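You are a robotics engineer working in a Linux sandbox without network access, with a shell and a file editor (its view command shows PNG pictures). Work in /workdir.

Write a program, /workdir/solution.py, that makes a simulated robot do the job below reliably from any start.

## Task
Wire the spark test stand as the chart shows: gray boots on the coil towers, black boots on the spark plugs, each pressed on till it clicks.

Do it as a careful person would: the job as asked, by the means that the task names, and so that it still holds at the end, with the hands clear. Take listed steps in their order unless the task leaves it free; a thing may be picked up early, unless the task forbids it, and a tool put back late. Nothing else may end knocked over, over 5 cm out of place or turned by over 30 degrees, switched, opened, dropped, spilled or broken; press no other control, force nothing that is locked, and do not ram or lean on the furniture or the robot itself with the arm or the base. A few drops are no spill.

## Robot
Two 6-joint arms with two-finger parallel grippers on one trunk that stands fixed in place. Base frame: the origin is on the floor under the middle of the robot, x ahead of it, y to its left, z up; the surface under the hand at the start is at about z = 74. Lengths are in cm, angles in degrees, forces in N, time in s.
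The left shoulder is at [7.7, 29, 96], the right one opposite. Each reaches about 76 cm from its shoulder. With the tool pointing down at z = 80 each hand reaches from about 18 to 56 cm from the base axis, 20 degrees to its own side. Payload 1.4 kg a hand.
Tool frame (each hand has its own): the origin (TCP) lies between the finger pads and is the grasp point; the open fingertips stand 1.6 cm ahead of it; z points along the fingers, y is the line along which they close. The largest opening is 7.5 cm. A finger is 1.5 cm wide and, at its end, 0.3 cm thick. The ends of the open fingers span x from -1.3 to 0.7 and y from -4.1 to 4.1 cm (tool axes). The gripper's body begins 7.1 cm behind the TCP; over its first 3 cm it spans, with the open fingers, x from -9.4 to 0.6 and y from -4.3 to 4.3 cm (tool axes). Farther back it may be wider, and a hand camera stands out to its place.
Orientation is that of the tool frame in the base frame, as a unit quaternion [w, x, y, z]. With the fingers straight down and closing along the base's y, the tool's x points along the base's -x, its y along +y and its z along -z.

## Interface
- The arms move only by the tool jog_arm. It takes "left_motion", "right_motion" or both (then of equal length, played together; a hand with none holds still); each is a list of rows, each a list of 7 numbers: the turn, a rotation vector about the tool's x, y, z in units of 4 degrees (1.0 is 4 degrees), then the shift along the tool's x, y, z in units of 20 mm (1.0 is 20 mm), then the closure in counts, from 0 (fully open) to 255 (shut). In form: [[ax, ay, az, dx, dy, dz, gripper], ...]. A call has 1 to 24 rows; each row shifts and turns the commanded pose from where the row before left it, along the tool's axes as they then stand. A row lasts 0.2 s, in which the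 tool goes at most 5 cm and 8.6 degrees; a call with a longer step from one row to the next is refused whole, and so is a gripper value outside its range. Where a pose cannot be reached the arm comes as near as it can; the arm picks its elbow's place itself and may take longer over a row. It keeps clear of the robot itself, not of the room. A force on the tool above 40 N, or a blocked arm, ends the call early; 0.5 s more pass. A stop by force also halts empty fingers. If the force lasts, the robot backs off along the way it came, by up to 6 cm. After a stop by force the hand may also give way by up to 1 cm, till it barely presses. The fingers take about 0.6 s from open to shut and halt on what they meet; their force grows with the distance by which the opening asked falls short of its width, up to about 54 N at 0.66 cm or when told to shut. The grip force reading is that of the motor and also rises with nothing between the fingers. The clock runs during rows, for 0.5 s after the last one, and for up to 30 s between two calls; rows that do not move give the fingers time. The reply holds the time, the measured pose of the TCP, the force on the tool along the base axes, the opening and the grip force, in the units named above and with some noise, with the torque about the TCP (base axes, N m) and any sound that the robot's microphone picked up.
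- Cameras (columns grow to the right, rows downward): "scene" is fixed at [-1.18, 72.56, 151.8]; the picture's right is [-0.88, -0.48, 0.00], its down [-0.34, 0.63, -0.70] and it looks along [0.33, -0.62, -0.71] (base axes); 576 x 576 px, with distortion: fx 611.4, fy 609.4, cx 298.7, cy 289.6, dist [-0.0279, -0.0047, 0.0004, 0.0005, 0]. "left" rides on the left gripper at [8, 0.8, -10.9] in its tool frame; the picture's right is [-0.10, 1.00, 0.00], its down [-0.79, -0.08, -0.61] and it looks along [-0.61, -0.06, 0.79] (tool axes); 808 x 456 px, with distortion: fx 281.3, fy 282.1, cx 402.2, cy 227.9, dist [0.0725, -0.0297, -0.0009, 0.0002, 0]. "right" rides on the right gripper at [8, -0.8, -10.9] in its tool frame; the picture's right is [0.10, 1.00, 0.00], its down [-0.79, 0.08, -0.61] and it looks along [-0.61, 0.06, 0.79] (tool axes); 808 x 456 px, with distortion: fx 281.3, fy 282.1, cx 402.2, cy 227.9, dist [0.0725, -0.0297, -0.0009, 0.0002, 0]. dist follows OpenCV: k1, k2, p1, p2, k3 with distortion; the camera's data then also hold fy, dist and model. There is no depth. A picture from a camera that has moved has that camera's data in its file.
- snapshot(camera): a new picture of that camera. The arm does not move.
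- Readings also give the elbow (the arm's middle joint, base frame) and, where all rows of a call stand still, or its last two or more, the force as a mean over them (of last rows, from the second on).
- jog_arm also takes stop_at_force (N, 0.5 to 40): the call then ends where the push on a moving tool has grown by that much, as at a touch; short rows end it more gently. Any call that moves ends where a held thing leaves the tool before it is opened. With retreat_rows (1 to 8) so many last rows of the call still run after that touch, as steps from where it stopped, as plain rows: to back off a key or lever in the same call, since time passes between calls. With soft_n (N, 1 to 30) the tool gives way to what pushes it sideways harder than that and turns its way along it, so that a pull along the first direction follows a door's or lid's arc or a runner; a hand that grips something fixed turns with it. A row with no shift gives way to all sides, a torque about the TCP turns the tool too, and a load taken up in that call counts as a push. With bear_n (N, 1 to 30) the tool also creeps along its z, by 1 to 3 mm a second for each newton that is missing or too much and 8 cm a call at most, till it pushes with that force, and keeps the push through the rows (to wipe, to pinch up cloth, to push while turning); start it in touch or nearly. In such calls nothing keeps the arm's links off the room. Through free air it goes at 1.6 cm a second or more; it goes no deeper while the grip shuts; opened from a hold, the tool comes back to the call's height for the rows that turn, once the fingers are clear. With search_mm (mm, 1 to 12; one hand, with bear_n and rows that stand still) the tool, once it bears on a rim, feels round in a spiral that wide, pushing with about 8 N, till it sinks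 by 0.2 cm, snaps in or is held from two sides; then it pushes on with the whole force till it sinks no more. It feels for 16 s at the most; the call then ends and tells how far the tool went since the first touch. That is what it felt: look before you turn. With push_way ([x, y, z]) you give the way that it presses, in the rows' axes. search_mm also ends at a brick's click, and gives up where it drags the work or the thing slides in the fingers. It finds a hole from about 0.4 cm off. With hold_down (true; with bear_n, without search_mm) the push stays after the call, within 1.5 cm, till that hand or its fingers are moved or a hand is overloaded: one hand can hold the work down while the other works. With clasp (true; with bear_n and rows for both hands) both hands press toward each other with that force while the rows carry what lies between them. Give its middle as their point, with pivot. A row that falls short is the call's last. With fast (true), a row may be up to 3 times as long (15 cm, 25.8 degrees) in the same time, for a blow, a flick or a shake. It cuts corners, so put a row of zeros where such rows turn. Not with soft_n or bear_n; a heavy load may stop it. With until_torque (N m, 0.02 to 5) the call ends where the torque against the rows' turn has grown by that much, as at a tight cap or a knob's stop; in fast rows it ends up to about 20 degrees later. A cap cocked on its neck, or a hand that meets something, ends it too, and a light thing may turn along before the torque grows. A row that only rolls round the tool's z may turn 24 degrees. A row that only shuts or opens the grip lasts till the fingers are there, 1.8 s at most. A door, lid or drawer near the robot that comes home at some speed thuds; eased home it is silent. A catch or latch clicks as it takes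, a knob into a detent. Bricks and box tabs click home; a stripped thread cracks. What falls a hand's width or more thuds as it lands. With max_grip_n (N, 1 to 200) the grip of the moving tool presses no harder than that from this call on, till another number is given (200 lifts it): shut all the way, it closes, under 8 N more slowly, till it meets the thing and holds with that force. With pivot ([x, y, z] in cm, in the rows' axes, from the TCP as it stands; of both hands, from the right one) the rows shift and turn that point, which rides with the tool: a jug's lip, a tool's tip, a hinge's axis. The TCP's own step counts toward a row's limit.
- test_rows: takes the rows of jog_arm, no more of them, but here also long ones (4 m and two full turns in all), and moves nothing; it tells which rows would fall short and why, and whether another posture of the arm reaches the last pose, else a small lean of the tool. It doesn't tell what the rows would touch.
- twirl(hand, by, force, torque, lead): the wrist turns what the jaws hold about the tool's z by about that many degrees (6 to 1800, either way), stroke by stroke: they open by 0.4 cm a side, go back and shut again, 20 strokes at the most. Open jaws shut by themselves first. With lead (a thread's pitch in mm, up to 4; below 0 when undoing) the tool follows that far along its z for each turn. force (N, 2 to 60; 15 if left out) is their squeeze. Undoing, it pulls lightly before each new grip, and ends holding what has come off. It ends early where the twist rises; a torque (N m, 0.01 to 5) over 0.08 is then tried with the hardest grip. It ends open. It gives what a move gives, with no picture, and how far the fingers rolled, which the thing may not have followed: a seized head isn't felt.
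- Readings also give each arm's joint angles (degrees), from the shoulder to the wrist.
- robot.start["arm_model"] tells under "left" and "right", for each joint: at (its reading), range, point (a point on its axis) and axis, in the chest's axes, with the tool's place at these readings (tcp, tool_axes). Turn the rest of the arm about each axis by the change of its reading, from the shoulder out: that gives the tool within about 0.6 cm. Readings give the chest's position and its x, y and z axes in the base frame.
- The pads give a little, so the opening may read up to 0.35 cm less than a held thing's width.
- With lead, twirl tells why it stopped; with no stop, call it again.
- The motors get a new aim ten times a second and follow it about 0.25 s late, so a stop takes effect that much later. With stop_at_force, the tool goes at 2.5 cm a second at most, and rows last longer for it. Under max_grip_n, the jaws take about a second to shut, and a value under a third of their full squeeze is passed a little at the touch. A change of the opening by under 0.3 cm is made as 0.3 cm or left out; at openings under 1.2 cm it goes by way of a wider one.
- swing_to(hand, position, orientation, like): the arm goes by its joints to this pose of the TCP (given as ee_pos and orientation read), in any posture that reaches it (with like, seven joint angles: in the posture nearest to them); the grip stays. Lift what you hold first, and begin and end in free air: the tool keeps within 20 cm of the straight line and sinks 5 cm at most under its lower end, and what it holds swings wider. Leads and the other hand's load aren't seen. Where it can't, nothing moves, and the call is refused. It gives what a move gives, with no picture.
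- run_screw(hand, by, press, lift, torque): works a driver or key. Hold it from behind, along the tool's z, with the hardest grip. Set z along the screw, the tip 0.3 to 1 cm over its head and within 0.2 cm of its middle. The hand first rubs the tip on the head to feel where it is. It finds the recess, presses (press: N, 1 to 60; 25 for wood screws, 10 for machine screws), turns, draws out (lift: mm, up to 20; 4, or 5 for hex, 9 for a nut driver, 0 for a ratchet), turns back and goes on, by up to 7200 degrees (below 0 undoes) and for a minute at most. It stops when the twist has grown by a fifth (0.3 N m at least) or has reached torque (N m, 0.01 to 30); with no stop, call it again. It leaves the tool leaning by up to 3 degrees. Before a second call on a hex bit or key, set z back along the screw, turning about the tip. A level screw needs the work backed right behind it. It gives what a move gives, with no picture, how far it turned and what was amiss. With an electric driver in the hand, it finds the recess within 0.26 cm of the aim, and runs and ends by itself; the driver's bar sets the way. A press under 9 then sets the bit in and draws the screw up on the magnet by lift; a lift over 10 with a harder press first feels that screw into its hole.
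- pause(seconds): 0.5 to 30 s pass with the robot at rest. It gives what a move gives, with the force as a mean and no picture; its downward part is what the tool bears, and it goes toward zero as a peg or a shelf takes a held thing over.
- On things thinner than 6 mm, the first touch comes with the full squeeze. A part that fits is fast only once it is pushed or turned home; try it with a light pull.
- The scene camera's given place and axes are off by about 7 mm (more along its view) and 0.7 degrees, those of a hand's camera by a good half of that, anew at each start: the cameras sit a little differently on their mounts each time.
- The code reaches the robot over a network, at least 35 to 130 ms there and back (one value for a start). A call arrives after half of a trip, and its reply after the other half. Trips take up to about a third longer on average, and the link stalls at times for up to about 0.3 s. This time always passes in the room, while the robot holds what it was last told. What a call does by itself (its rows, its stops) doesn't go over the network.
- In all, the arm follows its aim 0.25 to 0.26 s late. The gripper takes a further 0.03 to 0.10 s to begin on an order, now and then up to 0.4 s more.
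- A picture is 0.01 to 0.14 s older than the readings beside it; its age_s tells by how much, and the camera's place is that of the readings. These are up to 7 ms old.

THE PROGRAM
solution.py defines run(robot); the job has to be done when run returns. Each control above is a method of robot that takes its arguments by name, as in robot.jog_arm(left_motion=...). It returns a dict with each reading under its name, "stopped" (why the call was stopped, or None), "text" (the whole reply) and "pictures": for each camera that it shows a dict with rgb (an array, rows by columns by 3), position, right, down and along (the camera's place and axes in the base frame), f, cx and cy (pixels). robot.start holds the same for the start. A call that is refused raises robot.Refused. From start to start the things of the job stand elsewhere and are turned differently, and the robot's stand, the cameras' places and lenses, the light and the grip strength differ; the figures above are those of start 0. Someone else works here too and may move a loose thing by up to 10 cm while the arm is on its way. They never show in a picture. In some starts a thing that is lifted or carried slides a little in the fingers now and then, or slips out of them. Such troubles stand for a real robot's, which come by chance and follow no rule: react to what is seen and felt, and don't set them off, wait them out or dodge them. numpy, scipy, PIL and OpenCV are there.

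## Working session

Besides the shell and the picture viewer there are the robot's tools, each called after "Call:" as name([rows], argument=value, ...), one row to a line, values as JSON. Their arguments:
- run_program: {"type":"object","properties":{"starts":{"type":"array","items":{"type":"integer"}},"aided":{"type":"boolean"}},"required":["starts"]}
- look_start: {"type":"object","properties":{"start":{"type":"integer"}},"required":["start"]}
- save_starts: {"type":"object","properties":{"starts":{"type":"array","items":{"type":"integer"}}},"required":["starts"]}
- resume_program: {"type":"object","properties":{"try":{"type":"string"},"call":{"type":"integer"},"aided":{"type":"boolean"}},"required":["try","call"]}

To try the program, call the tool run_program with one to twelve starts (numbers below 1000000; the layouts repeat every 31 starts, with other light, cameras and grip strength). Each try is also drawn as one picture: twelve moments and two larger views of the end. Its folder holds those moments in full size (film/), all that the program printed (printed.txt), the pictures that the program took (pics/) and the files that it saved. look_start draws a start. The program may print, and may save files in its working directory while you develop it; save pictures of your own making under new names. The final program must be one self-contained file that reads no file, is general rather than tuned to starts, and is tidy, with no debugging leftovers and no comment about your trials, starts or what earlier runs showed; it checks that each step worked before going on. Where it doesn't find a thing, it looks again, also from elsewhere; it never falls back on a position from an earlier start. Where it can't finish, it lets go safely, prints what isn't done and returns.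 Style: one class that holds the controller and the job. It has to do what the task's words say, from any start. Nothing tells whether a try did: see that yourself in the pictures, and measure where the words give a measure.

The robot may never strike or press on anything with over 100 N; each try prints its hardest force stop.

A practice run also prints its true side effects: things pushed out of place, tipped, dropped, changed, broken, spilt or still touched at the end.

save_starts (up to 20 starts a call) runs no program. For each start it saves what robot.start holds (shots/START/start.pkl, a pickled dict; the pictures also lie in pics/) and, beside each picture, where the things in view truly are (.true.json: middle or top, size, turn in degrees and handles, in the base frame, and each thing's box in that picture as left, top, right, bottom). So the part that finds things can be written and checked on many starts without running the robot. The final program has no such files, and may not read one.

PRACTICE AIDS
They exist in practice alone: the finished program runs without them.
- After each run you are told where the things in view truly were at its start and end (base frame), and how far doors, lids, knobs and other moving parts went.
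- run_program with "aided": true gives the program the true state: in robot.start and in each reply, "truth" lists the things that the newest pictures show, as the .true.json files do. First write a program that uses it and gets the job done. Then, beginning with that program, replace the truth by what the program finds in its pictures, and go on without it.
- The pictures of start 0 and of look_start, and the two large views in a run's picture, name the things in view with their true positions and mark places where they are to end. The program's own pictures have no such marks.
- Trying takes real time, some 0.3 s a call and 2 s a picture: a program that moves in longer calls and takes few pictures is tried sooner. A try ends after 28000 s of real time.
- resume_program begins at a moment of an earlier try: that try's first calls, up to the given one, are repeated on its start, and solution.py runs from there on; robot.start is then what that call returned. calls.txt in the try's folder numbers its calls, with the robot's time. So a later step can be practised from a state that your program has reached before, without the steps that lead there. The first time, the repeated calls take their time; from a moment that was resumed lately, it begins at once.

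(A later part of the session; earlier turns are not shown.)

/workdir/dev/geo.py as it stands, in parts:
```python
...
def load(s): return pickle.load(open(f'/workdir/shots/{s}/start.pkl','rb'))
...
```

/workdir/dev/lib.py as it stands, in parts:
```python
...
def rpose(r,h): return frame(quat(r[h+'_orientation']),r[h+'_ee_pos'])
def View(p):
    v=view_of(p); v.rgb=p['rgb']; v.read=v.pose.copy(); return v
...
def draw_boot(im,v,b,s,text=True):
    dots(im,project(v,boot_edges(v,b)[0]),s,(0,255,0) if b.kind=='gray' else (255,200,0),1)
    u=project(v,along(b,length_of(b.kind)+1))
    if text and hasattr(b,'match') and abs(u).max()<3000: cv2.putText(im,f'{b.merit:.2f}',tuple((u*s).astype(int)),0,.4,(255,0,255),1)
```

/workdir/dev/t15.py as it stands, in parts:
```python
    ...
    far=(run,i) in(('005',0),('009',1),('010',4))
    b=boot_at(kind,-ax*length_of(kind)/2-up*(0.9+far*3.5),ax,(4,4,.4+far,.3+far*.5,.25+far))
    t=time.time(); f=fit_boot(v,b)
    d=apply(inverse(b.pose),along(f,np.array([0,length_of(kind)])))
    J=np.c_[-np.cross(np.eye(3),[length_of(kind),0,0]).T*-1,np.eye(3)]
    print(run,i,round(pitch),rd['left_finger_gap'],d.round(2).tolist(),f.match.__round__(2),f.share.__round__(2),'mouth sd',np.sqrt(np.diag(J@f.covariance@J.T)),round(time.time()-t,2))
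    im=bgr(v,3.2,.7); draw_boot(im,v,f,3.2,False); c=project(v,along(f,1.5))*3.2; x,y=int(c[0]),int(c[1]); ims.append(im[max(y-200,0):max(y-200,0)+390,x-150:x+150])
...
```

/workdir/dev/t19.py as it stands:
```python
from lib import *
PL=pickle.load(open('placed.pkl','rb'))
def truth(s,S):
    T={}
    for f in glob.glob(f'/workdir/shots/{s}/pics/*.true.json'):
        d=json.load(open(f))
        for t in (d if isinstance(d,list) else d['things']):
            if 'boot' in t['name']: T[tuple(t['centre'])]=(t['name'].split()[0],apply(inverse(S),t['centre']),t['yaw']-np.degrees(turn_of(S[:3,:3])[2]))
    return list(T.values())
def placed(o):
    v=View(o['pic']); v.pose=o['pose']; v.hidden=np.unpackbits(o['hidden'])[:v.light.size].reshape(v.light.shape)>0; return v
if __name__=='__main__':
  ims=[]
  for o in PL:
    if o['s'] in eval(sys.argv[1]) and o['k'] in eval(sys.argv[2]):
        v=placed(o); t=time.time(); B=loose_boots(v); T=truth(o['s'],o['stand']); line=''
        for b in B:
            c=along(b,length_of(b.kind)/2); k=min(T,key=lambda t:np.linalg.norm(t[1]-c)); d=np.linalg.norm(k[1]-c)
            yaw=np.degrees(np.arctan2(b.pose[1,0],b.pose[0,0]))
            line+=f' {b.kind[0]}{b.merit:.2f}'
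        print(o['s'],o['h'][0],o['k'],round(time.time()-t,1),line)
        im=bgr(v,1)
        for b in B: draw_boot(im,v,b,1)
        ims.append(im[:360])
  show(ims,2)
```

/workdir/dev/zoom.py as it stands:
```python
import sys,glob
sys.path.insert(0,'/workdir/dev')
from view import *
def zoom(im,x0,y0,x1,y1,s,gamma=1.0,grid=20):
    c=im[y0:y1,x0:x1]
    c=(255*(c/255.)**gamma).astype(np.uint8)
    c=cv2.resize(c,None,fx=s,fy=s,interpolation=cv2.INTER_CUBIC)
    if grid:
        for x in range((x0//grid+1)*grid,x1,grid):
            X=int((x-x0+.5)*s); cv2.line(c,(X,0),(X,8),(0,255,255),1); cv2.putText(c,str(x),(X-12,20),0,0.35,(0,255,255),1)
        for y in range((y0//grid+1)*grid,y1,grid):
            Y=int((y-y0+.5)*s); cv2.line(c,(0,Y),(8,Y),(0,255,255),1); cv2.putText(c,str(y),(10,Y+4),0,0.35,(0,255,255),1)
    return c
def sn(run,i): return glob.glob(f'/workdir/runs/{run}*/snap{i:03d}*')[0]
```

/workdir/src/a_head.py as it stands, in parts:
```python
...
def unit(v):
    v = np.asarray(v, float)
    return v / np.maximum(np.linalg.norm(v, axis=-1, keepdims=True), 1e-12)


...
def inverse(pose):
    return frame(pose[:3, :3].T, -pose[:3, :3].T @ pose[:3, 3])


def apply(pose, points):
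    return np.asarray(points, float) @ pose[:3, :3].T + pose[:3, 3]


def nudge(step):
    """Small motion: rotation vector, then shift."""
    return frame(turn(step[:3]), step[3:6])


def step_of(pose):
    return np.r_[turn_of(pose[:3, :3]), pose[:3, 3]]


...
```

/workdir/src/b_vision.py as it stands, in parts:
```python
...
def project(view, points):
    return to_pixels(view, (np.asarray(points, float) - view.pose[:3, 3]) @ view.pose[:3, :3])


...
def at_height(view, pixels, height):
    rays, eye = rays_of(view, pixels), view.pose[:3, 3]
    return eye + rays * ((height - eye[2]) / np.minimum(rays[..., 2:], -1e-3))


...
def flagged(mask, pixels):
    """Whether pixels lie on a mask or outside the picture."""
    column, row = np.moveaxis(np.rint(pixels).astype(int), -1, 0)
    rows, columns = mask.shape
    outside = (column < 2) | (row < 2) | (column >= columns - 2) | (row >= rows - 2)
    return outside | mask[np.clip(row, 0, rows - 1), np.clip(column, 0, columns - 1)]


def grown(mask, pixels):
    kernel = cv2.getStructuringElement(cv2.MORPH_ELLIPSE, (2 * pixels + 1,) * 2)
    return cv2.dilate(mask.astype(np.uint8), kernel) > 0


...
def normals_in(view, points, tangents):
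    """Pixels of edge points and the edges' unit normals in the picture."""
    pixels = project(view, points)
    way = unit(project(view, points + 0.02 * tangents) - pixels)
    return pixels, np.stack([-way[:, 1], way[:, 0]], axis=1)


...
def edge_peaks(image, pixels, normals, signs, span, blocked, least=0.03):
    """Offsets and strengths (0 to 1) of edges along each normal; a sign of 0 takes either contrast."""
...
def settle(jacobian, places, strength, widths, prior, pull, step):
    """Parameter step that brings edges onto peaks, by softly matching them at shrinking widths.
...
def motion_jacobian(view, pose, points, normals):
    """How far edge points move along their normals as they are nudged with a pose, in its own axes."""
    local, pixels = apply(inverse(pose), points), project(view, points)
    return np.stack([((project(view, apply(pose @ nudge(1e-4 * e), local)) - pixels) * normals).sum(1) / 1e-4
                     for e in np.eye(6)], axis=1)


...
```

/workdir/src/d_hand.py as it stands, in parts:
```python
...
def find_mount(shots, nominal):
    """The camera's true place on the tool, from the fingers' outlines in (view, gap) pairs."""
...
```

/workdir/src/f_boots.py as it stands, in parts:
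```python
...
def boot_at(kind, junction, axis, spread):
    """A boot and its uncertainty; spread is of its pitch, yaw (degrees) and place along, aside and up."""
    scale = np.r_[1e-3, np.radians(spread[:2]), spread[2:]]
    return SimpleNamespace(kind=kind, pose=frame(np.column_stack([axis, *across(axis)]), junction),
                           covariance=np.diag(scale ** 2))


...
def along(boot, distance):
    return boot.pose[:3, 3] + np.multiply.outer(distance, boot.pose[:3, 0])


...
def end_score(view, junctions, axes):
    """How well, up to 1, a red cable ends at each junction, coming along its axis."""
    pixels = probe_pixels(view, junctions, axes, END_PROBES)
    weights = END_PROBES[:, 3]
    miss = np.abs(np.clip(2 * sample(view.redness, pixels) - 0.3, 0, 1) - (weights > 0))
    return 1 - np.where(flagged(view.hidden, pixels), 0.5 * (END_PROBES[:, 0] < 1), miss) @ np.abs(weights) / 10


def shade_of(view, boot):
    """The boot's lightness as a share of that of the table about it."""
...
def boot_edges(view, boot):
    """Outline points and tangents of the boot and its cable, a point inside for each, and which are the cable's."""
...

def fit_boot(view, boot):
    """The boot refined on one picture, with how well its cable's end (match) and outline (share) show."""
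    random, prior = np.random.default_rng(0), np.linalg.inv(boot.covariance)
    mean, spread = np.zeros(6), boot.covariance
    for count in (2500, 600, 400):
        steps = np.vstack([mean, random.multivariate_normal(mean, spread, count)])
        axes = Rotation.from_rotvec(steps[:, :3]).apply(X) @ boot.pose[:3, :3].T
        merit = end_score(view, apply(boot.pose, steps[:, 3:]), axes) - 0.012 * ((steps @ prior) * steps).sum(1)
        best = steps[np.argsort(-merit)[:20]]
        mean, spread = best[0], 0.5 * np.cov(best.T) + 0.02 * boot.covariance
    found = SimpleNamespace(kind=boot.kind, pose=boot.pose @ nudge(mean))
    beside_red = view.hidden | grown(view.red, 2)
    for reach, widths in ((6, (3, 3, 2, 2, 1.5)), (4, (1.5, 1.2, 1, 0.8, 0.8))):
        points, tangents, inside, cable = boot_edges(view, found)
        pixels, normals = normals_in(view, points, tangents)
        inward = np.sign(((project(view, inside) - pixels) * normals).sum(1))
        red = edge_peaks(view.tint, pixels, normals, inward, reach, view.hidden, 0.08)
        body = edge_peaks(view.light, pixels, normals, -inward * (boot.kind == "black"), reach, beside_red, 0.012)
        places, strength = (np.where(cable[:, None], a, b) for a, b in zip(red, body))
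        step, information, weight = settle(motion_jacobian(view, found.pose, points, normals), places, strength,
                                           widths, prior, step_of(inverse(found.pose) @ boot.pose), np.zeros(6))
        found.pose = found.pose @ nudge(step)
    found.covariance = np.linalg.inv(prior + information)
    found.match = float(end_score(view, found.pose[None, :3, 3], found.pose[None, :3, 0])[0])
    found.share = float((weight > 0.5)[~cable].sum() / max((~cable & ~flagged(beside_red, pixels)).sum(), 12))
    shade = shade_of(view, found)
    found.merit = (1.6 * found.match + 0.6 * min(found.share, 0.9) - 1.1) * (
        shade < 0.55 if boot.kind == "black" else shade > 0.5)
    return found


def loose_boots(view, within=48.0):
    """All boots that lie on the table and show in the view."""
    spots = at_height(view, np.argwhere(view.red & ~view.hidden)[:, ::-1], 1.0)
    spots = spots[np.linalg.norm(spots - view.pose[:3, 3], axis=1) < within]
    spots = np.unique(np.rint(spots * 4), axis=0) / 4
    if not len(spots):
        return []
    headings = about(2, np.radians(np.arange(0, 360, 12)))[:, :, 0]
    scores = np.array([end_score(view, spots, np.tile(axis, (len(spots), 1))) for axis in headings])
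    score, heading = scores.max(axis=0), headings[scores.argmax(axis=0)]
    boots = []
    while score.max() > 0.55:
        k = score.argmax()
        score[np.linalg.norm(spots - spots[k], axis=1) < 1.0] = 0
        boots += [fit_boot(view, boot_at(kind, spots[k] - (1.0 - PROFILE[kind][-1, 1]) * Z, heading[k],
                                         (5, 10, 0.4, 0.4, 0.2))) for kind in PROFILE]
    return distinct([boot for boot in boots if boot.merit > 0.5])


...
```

View /workdir/dev/z.png

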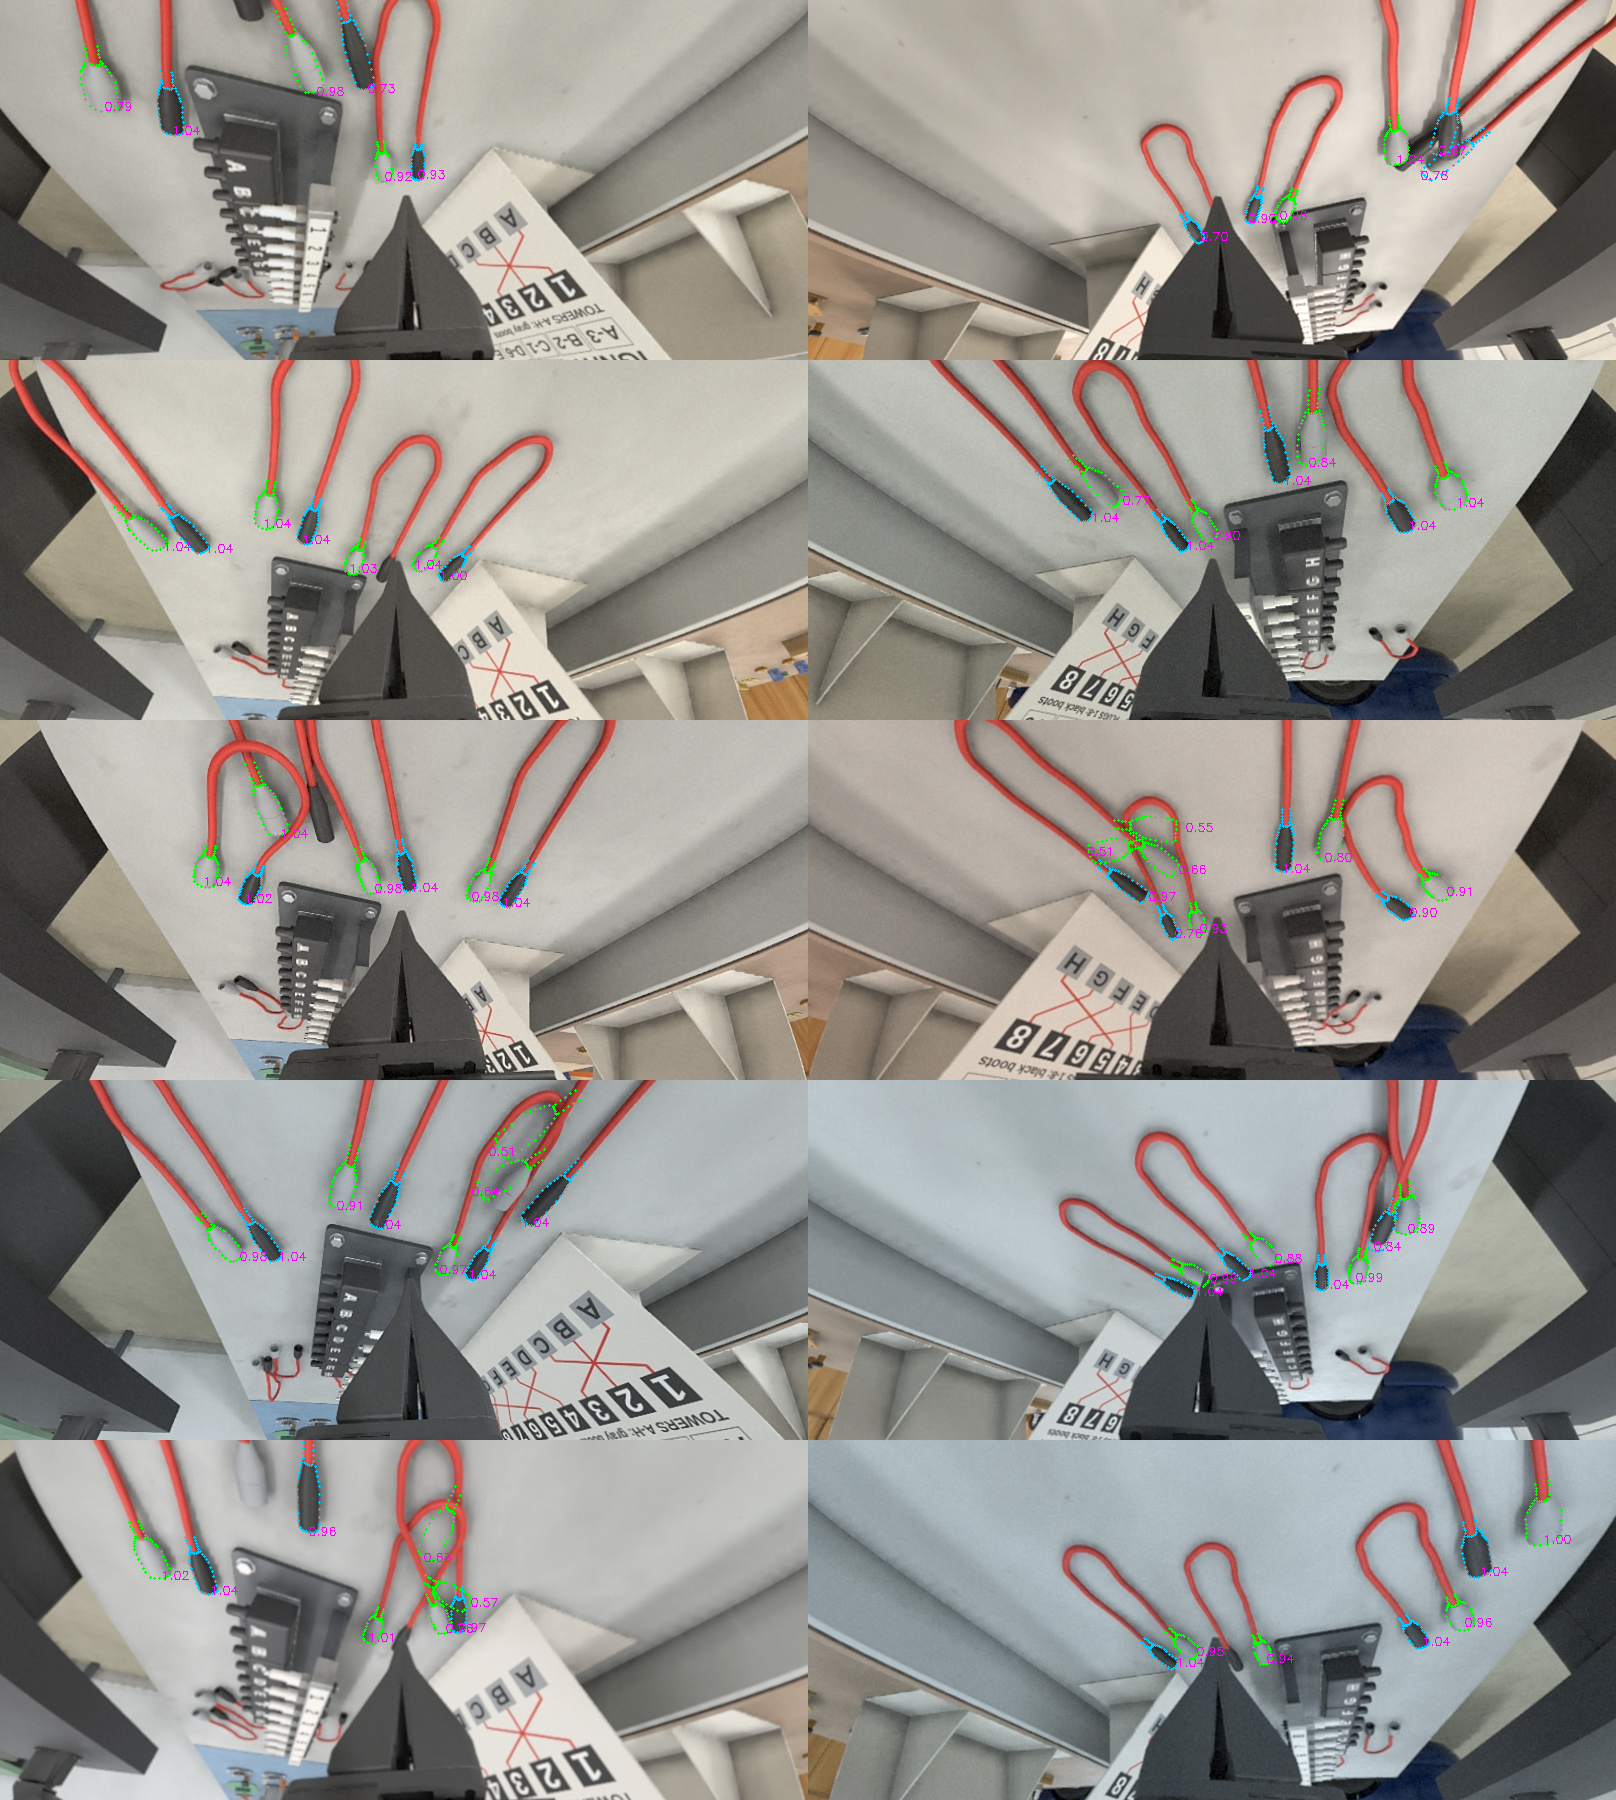

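```bash
cd /workdir/dev; cat > t20.py <<'E'
from t19 import *
import os
if not os.path.exists('good.pkl'):
    G=[]
    for i,o in enumerate(PL):
        if o['share']>.7 and o['k'] in (2,4,5,6):
            v=placed(o); G+=[(i,b.kind,b.pose) for b in loose_boots(v,27) if b.merit>.95]
    pickle.dump(G,open('good.pkl','wb'))
G=pickle.load(open('good.pkl','rb'))
VV={}
def stats(kind):
    R={}; 
    for i,k,pose in G:
        if k!=kind: continue
        v=placed(PL[i]); ax=unit(pose[:3,0]*[1,1,0]); z=PROFILE[kind][-1,1]-.01
        j=at_height(v,project(v,pose[:3,3]),z)
        b=fit_boot(v,boot_at(kind,j,ax,(.3,4,.3,.3,.01)))
        pts,tg,ins,cable=boot_edges(v,b); px,n=normals_in(v,pts,tg); inw=np.sign(((project(v,ins)-px)*n).sum(1))
        red=edge_peaks(v.tint,px,n,inw,3,v.hidden,.08); body=edge_peaks(v.light,px,n,-inw*(kind=='black'),3,v.hidden|grown(v.red,2),.012)
        pl,st=(np.where(cable[:,None],a,c) for a,c in zip(red,body))
        L=apply(inverse(b.pose),pts); d=np.linalg.norm(pts-v.pose[:3,3],axis=1); cosang=abs(unit(along(b,2.)-v.pose[:3,3])@ax)
        if L[:,0].max()>0 and (v.pose[:3,3]-j)@ax>2: continue
        for p,s_,l,iw,dd,cb in zip(pl[:,0],st[:,0],L,inw,d,cable):
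            if s_>.2: R.setdefault((bool(cb),round(l[0],2)),[]).append(-p*iw*dd/281)
    print(kind,[(k[1],round(float(np.median(r)),3),len(r)) for k,r in sorted(R.items(),key=lambda t:t[0][1])])
for k in PROFILE: stats(k)
E
python t20.py | sed 's/np.float64//g'
```

```text
gray [((-1.53), -0.036, 16), ((-1.19), -0.037, 16), ((-0.85), -0.035, 16), ((-0.51), -0.031, 16), ((-0.17), -0.04, 16), ((0.0), -0.01, 48), ((0.15), -0.018, 7), ((0.45), -0.069, 16), ((0.75), -0.046, 14), ((1.05), -0.058, 14), ((1.35), -0.058, 14), ((1.77), 0.008, 15), ((2.31), -0.02, 14), ((2.85), -0.007, 15), ((3.39), -0.047, 15), ((3.93), 0.021, 14), ((4.2), -0.013, 42)]
black [((-1.53), -0.041, 12), ((-1.19), -0.036, 14), ((-0.85), -0.033, 14), ((-0.51), -0.033, 14), ((-0.17), -0.024, 14), ((-0.0), 0.022, 42), ((0.18), -0.036, 6), ((0.54), -0.05, 11), ((0.9), -0.051, 14), ((1.26), -0.055, 14), ((1.62), -0.053, 14), ((2.14), -0.017, 14), ((2.82), -0.015, 14), ((3.5), -0.027, 14), ((4.18), -0.019, 14), ((4.86), -0.017, 14), ((5.2), -0.064, 42)]
```

```bash
cd /workdir; sed -i 's/^PROFILE = .*/PROFILE = {"gray": np.array([(0, 0.41), (1.62, 1.01), (4.2, 1.01)]),/; s/^           "black": np.array.*/           "black": np.array([(0, 0.41), (1.98, 0.855), (5.17, 0.855)])}/; s/^CABLE = .*/CABLE = 0.315/' src/f_boots.py
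cd dev; python t20.py | sed 's/np.float64//g'; python - <<'E'
s=open('t15.py').read()
s=s.replace("ims=[]","""ims=[]
st=pickle.load(open('/workdir/shots/1/start.pkl','rb')); v0=View(st['pictures']['left']); nominal=inverse(rpose(st,'left'))@v0.pose
M=find_mount([(v0,7.5),(View(pic(sn('005',0))),3.7)],nominal)[0]""")
s=s.replace("(4,4,.4+far,.3+far*.5,.25+far))\n    t=time.time(); f=fit_boot(v,b)","(4,4,.4+far,.3+far*.5,.25+far))\n    t=time.time(); f=fit_boot(v,b); f.merit=0")
open('t15.py','w').write(s)
E
python t15.py
```

```text
gray [((-1.53), 0.012, 16), ((-1.19), 0.008, 16), ((-0.85), 0.013, 16), ((-0.51), 0.014, 16), ((-0.17), 0.007, 16), ((-0.0), 0.004, 48), ((0.16), 0.019, 6), ((0.49), -0.03, 15), ((0.81), 0.012, 15), ((1.13), -0.006, 15), ((1.46), 0.002, 15), ((1.88), -0.002, 15), ((2.39), -0.03, 14), ((2.91), -0.015, 15), ((3.43), -0.033, 15), ((3.94), 0.03, 14), ((4.2), -0.007, 42)]
black [((-1.53), 0.008, 12), ((-1.19), 0.01, 14), ((-0.85), 0.008, 14), ((-0.51), 0.01, 14), ((-0.17), 0.018, 14), ((0.0), 0.029, 42), ((0.2), 0.026, 6), ((0.59), 0.013, 13), ((0.99), 0.012, 14), ((1.39), 0.025, 14), ((1.78), 0.022, 14), ((2.3), 0.01, 14), ((2.94), 0.003, 14), ((3.57), 0.005, 5), ((3.58), 0.004, 9), ((4.21), 0.01, 14), ((4.85), 0.006, 14), ((5.17), -0.03, 42)]
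005 0 30 3.7 [[-0.75, -0.14, -0.65], [3.42, 0.29, -0.56]] 1.0 1.0 mouth sd [0.17 0.03 0.1 ] 0.02
005 1 30 3.7 [[-0.67, -0.14, -0.01], [3.51, 0.28, 0.05]] 1.0 0.96 mouth sd [0.14 0.02 0.07] 0.02
005 3 30 1.22 [[-0.01, -0.1, 0.24], [4.19, -0.35, 0.15]] 0.93 0.31 mouth sd [0.24 0.1  0.14] 0.03
005 12 30 1.22 [[-0.6, -0.16, -0.12], [3.59, -0.3, -0.04]] 0.93 0.73 mouth sd [0.17 0.05 0.1 ] 0.03
008 0 30 1.87 [[-0.46, -0.06, 0.01], [3.74, 0.07, 0.15]] 1.0 1.08 mouth sd [0.17 0.04 0.08] 0.02
008 4 29 3.11 [[-0.82, -0.07, -0.2], [3.38, -0.01, -0.01]] 1.0 1.0 mouth sd [0.14 0.02 0.06] 0.01
009 1 27 3.11 [[0.77, -0.34, -0.47], [5.92, -0.29, 0.01]] 1.0 1.0 mouth sd [0.25 0.03 0.13] 0.01
009 2 27 3.11 [[-0.34, -0.17, 0.03], [4.83, -0.22, -0.1]] 1.0 0.75 mouth sd [0.16 0.04 0.1 ] 0.02
009 4 28 1.68 [[-0.22, -0.06, 0.03], [4.94, 0.0, 0.42]] 1.0 0.83 mouth sd [0.18 0.05 0.12] 0.02
009 10 30 1.64 [[-0.39, -0.21, 0.02], [4.76, 0.29, 0.18]] 1.0 0.64 mouth sd [0.19 0.06 0.09] 0.02
010 0 30 1.64 [[-0.37, -0.14, 0.04], [4.79, 0.12, 0.25]] 1.0 1.0 mouth sd [0.18 0.05 0.08] 0.02
010 4 30 3.15 [[0.58, 0.15, 0.42], [5.72, 0.23, -0.15]] 1.0 0.68 mouth sd [0.23 0.04 0.22] 0.03
```

View /workdir/dev/z.png

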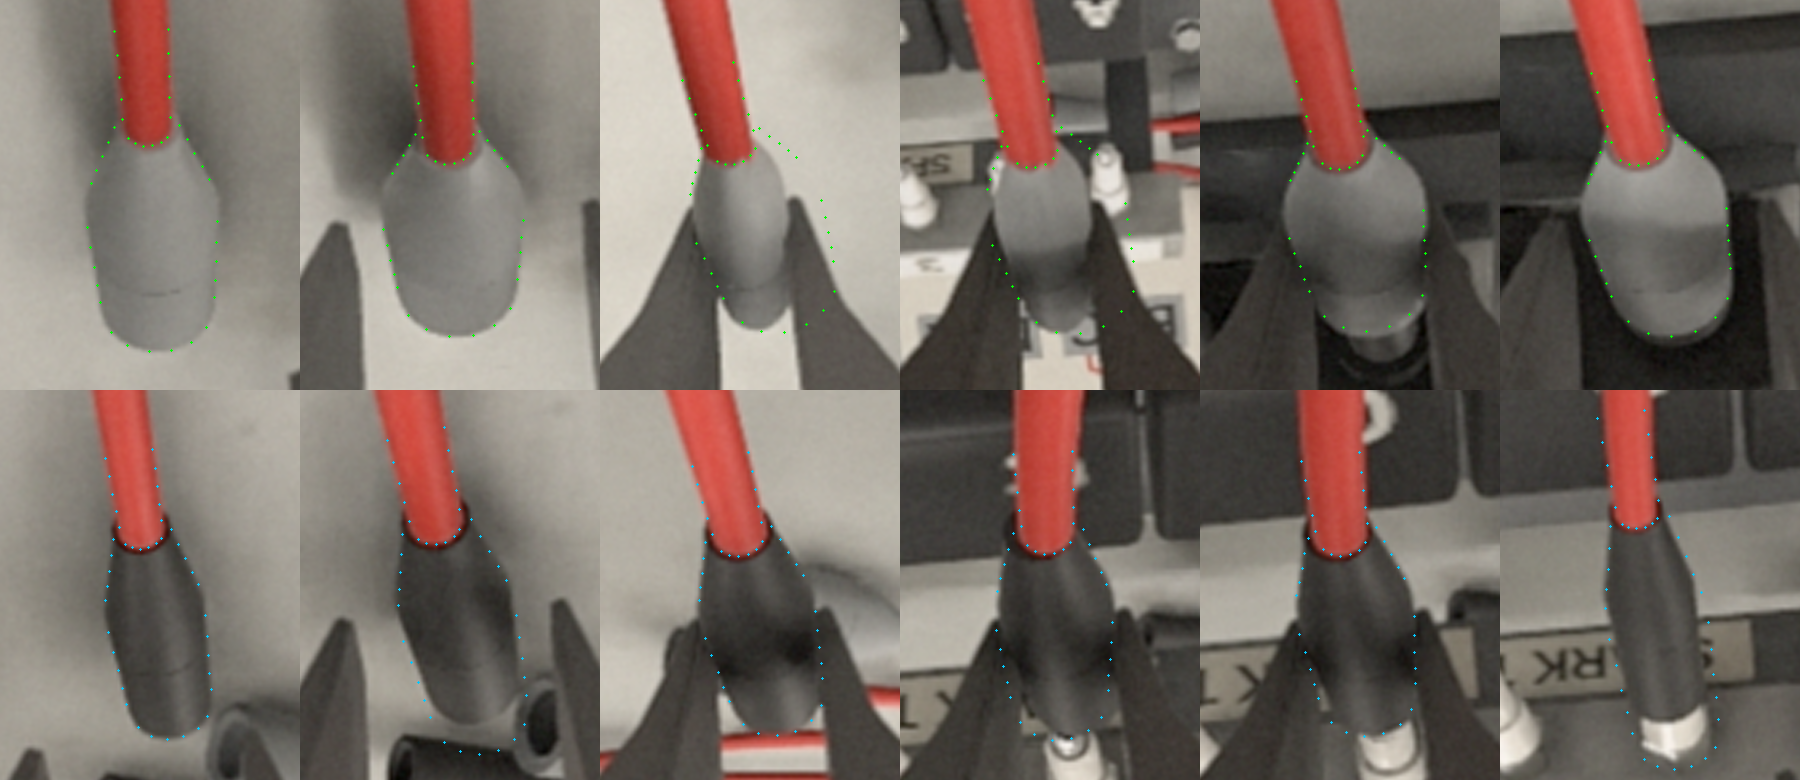

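```bash
cd /workdir; python - <<'E'
s=open('src/f_boots.py').read()
a=s.index("def fit_boot"); b=s.index("def loose_boots")
s=s[:a]+'''def fit_boot(view, boot):
    """The boot refined on one picture; its merit, about 1 at best, tells how well it shows there."""
    random, prior = np.random.default_rng(0), np.linalg.inv(boot.covariance)
    mean, spread = np.zeros(6), boot.covariance
    for count in (2500, 600, 400):
        steps = np.vstack([mean, random.multivariate_normal(mean, spread, count)])
        axes = Rotation.from_rotvec(steps[:, :3]).apply(X) @ boot.pose[:3, :3].T
        merit = end_score(view, apply(boot.pose, steps[:, 3:]), axes) - 0.012 * ((steps @ prior) * steps).sum(1)
        best = steps[np.argsort(-merit)[:20]]
        mean, spread = best[0], 0.5 * np.cov(best.T) + 0.02 * boot.covariance
    found = SimpleNamespace(kind=boot.kind, pose=boot.pose @ nudge(mean))
    beside_red = view.hidden | grown(view.red, 2)
    wide = int(np.clip(0.6 * view.focal[0] / np.linalg.norm(found.pose[:3, 3] - view.pose[:3, 3]), 5, 12))
    for reach in (wide, 4):
        points, tangents, inside, cable = boot_edges(view, found)
        pixels, normals = normals_in(view, points, tangents)
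        inward = np.sign(((project(view, inside) - pixels) * normals).sum(1))
        red = edge_peaks(view.tint, pixels, normals, inward, reach, view.hidden, 0.08)
        body = edge_peaks(view.light, pixels, normals, -inward * (boot.kind == "black"), reach, beside_red, 0.012)
        places, strength = (np.where(cable[:, None], a, b) for a, b in zip(red, body))
        jacobian = motion_jacobian(view, found.pose, points, normals)
        pull, start = step_of(inverse(found.pose) @ boot.pose), np.zeros(6)
        if reach > 4:
            start, information, _ = settle(jacobian, places, strength * cable[:, None], (3, 3, 2), prior, pull, start)
            steps = random.multivariate_normal(start, 1.5 * np.linalg.inv(prior + information), 500)
            miss = places - (steps @ jacobian.T)[:, :, None]
            support = (np.sqrt(strength) / (1 + (miss / 1.2) ** 2)).max(axis=2).sum(axis=1)
            start = steps[(support - 0.3 * (((steps - pull) @ prior) * (steps - pull)).sum(1)).argmax()]
        step, information, weight = settle(jacobian, places, strength, (1.5, 1.2, 1, 0.8, 0.8), prior, pull, start)
        found.pose = found.pose @ nudge(step)
    found.covariance = np.linalg.inv(prior + information)
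    found.end = float(end_score(view, found.pose[None, :3, 3], found.pose[None, :3, 0])[0])
    share = (weight > 0.5)[~cable].sum() / max((~cable & ~flagged(beside_red, pixels)).sum(), 12)
    found.merit = 1.6 * found.end + 0.6 * min(share, 0.9) - 1.1
    return found


def shade_fits(view, boot):
    shade = shade_of(view, boot)
    return shade < 0.55 if boot.kind == "black" else shade > 0.5


'''+s[b:]
s=s.replace("if boot.merit > 0.5])","if boot.merit > 0.6 and shade_fits(view, boot)])")
open('src/f_boots.py','w').write(s)
E
cd dev; sed -i 's/; f.merit=0//; s/f.match.__round__(2),f.share.__round__(2)/round(f.merit,2)/' t15.py; sed -i "s/hasattr(b,'match')/hasattr(b,'merit')/" lib.py; python t19.py 0,6,7,9,10 '(4,)'; python t15.py
```

```text
0 l 4 1.4  b1.04 b0.99 g0.96 g0.88 g0.85 b0.73
0 r 4 3.9  g1.04 b0.98 g0.95 b0.82 b0.81 b0.74
6 l 4 3.4  g1.04 b1.04 g1.04 b1.04 g1.04 g1.03 b1.03
6 r 4 1.8  g1.04 b1.04 b1.04 g1.04 b1.04 b1.04 g1.03 g0.83
7 l 4 3.3  g1.04 g1.04 b1.04 b1.04 b1.04 g0.95 g0.95
7 r 4 4.0  b1.04 g0.99 b0.97 b0.94 g0.88 g0.83 b0.81 g0.70
9 l 4 3.4  b1.04 b1.04 b1.04 b1.04 g1.02 g1.00 g0.95 g0.72
9 r 4 3.0  b1.04 b1.04 b1.04 g1.02 g0.92 g0.92 g0.90 b0.84
10 l 4 2.7  b1.04 b1.02 g1.01 g1.00 b0.96 g0.81 g0.61
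10 r 4 2.1  b1.04 b1.04 b1.04 g0.98 g0.95 g0.94 g0.91
005 0 30 3.7 [[-0.76, -0.14, -0.66], [3.42, 0.29, -0.56]] 1.04 mouth sd [0.17 0.03 0.1 ] 0.03
005 1 30 3.7 [[-0.66, -0.14, -0.0], [3.52, 0.28, 0.05]] 1.04 mouth sd [0.14 0.02 0.06] 0.03
005 3 30 1.22 [[-0.17, -0.07, 0.14], [4.03, -0.07, 0.2]] 0.36 mouth sd [0.25 0.13 0.11] 0.03
005 12 30 1.22 [[-0.63, -0.17, -0.13], [3.56, -0.32, -0.07]] 0.92 mouth sd [0.17 0.05 0.09] 0.03
008 0 30 1.87 [[-0.6, -0.08, -0.08], [3.6, -0.02, -0.02]] 1.04 mouth sd [0.16 0.04 0.07] 0.03
008 4 29 3.11 [[-0.82, -0.07, -0.19], [3.38, -0.01, -0.01]] 1.04 mouth sd [0.13 0.02 0.06] 0.03
009 1 27 3.11 [[0.77, -0.34, -0.47], [5.91, -0.29, 0.0]] 1.04 mouth sd [0.25 0.03 0.13] 0.03
009 2 27 3.11 [[-0.23, -0.16, 0.12], [4.92, -0.11, 0.56]] 1.04 mouth sd [0.16 0.03 0.07] 0.03
009 4 28 1.68 [[-0.23, -0.06, 0.02], [4.92, -0.0, 0.42]] 1.0 mouth sd [0.18 0.05 0.12] 0.03
009 10 30 1.64 [[-0.3, -0.19, 0.07], [4.83, 0.38, 0.2]] 0.85 mouth sd [0.19 0.05 0.09] 0.03
010 0 30 1.64 [[-0.35, -0.14, 0.05], [4.81, 0.12, 0.26]] 1.04 mouth sd [0.18 0.05 0.08] 0.03
010 4 30 3.15 [[1.52, 0.29, 1.37], [6.68, 0.54, 1.62]] 1.04 mouth sd [0.28 0.04 0.16] 0.03
```

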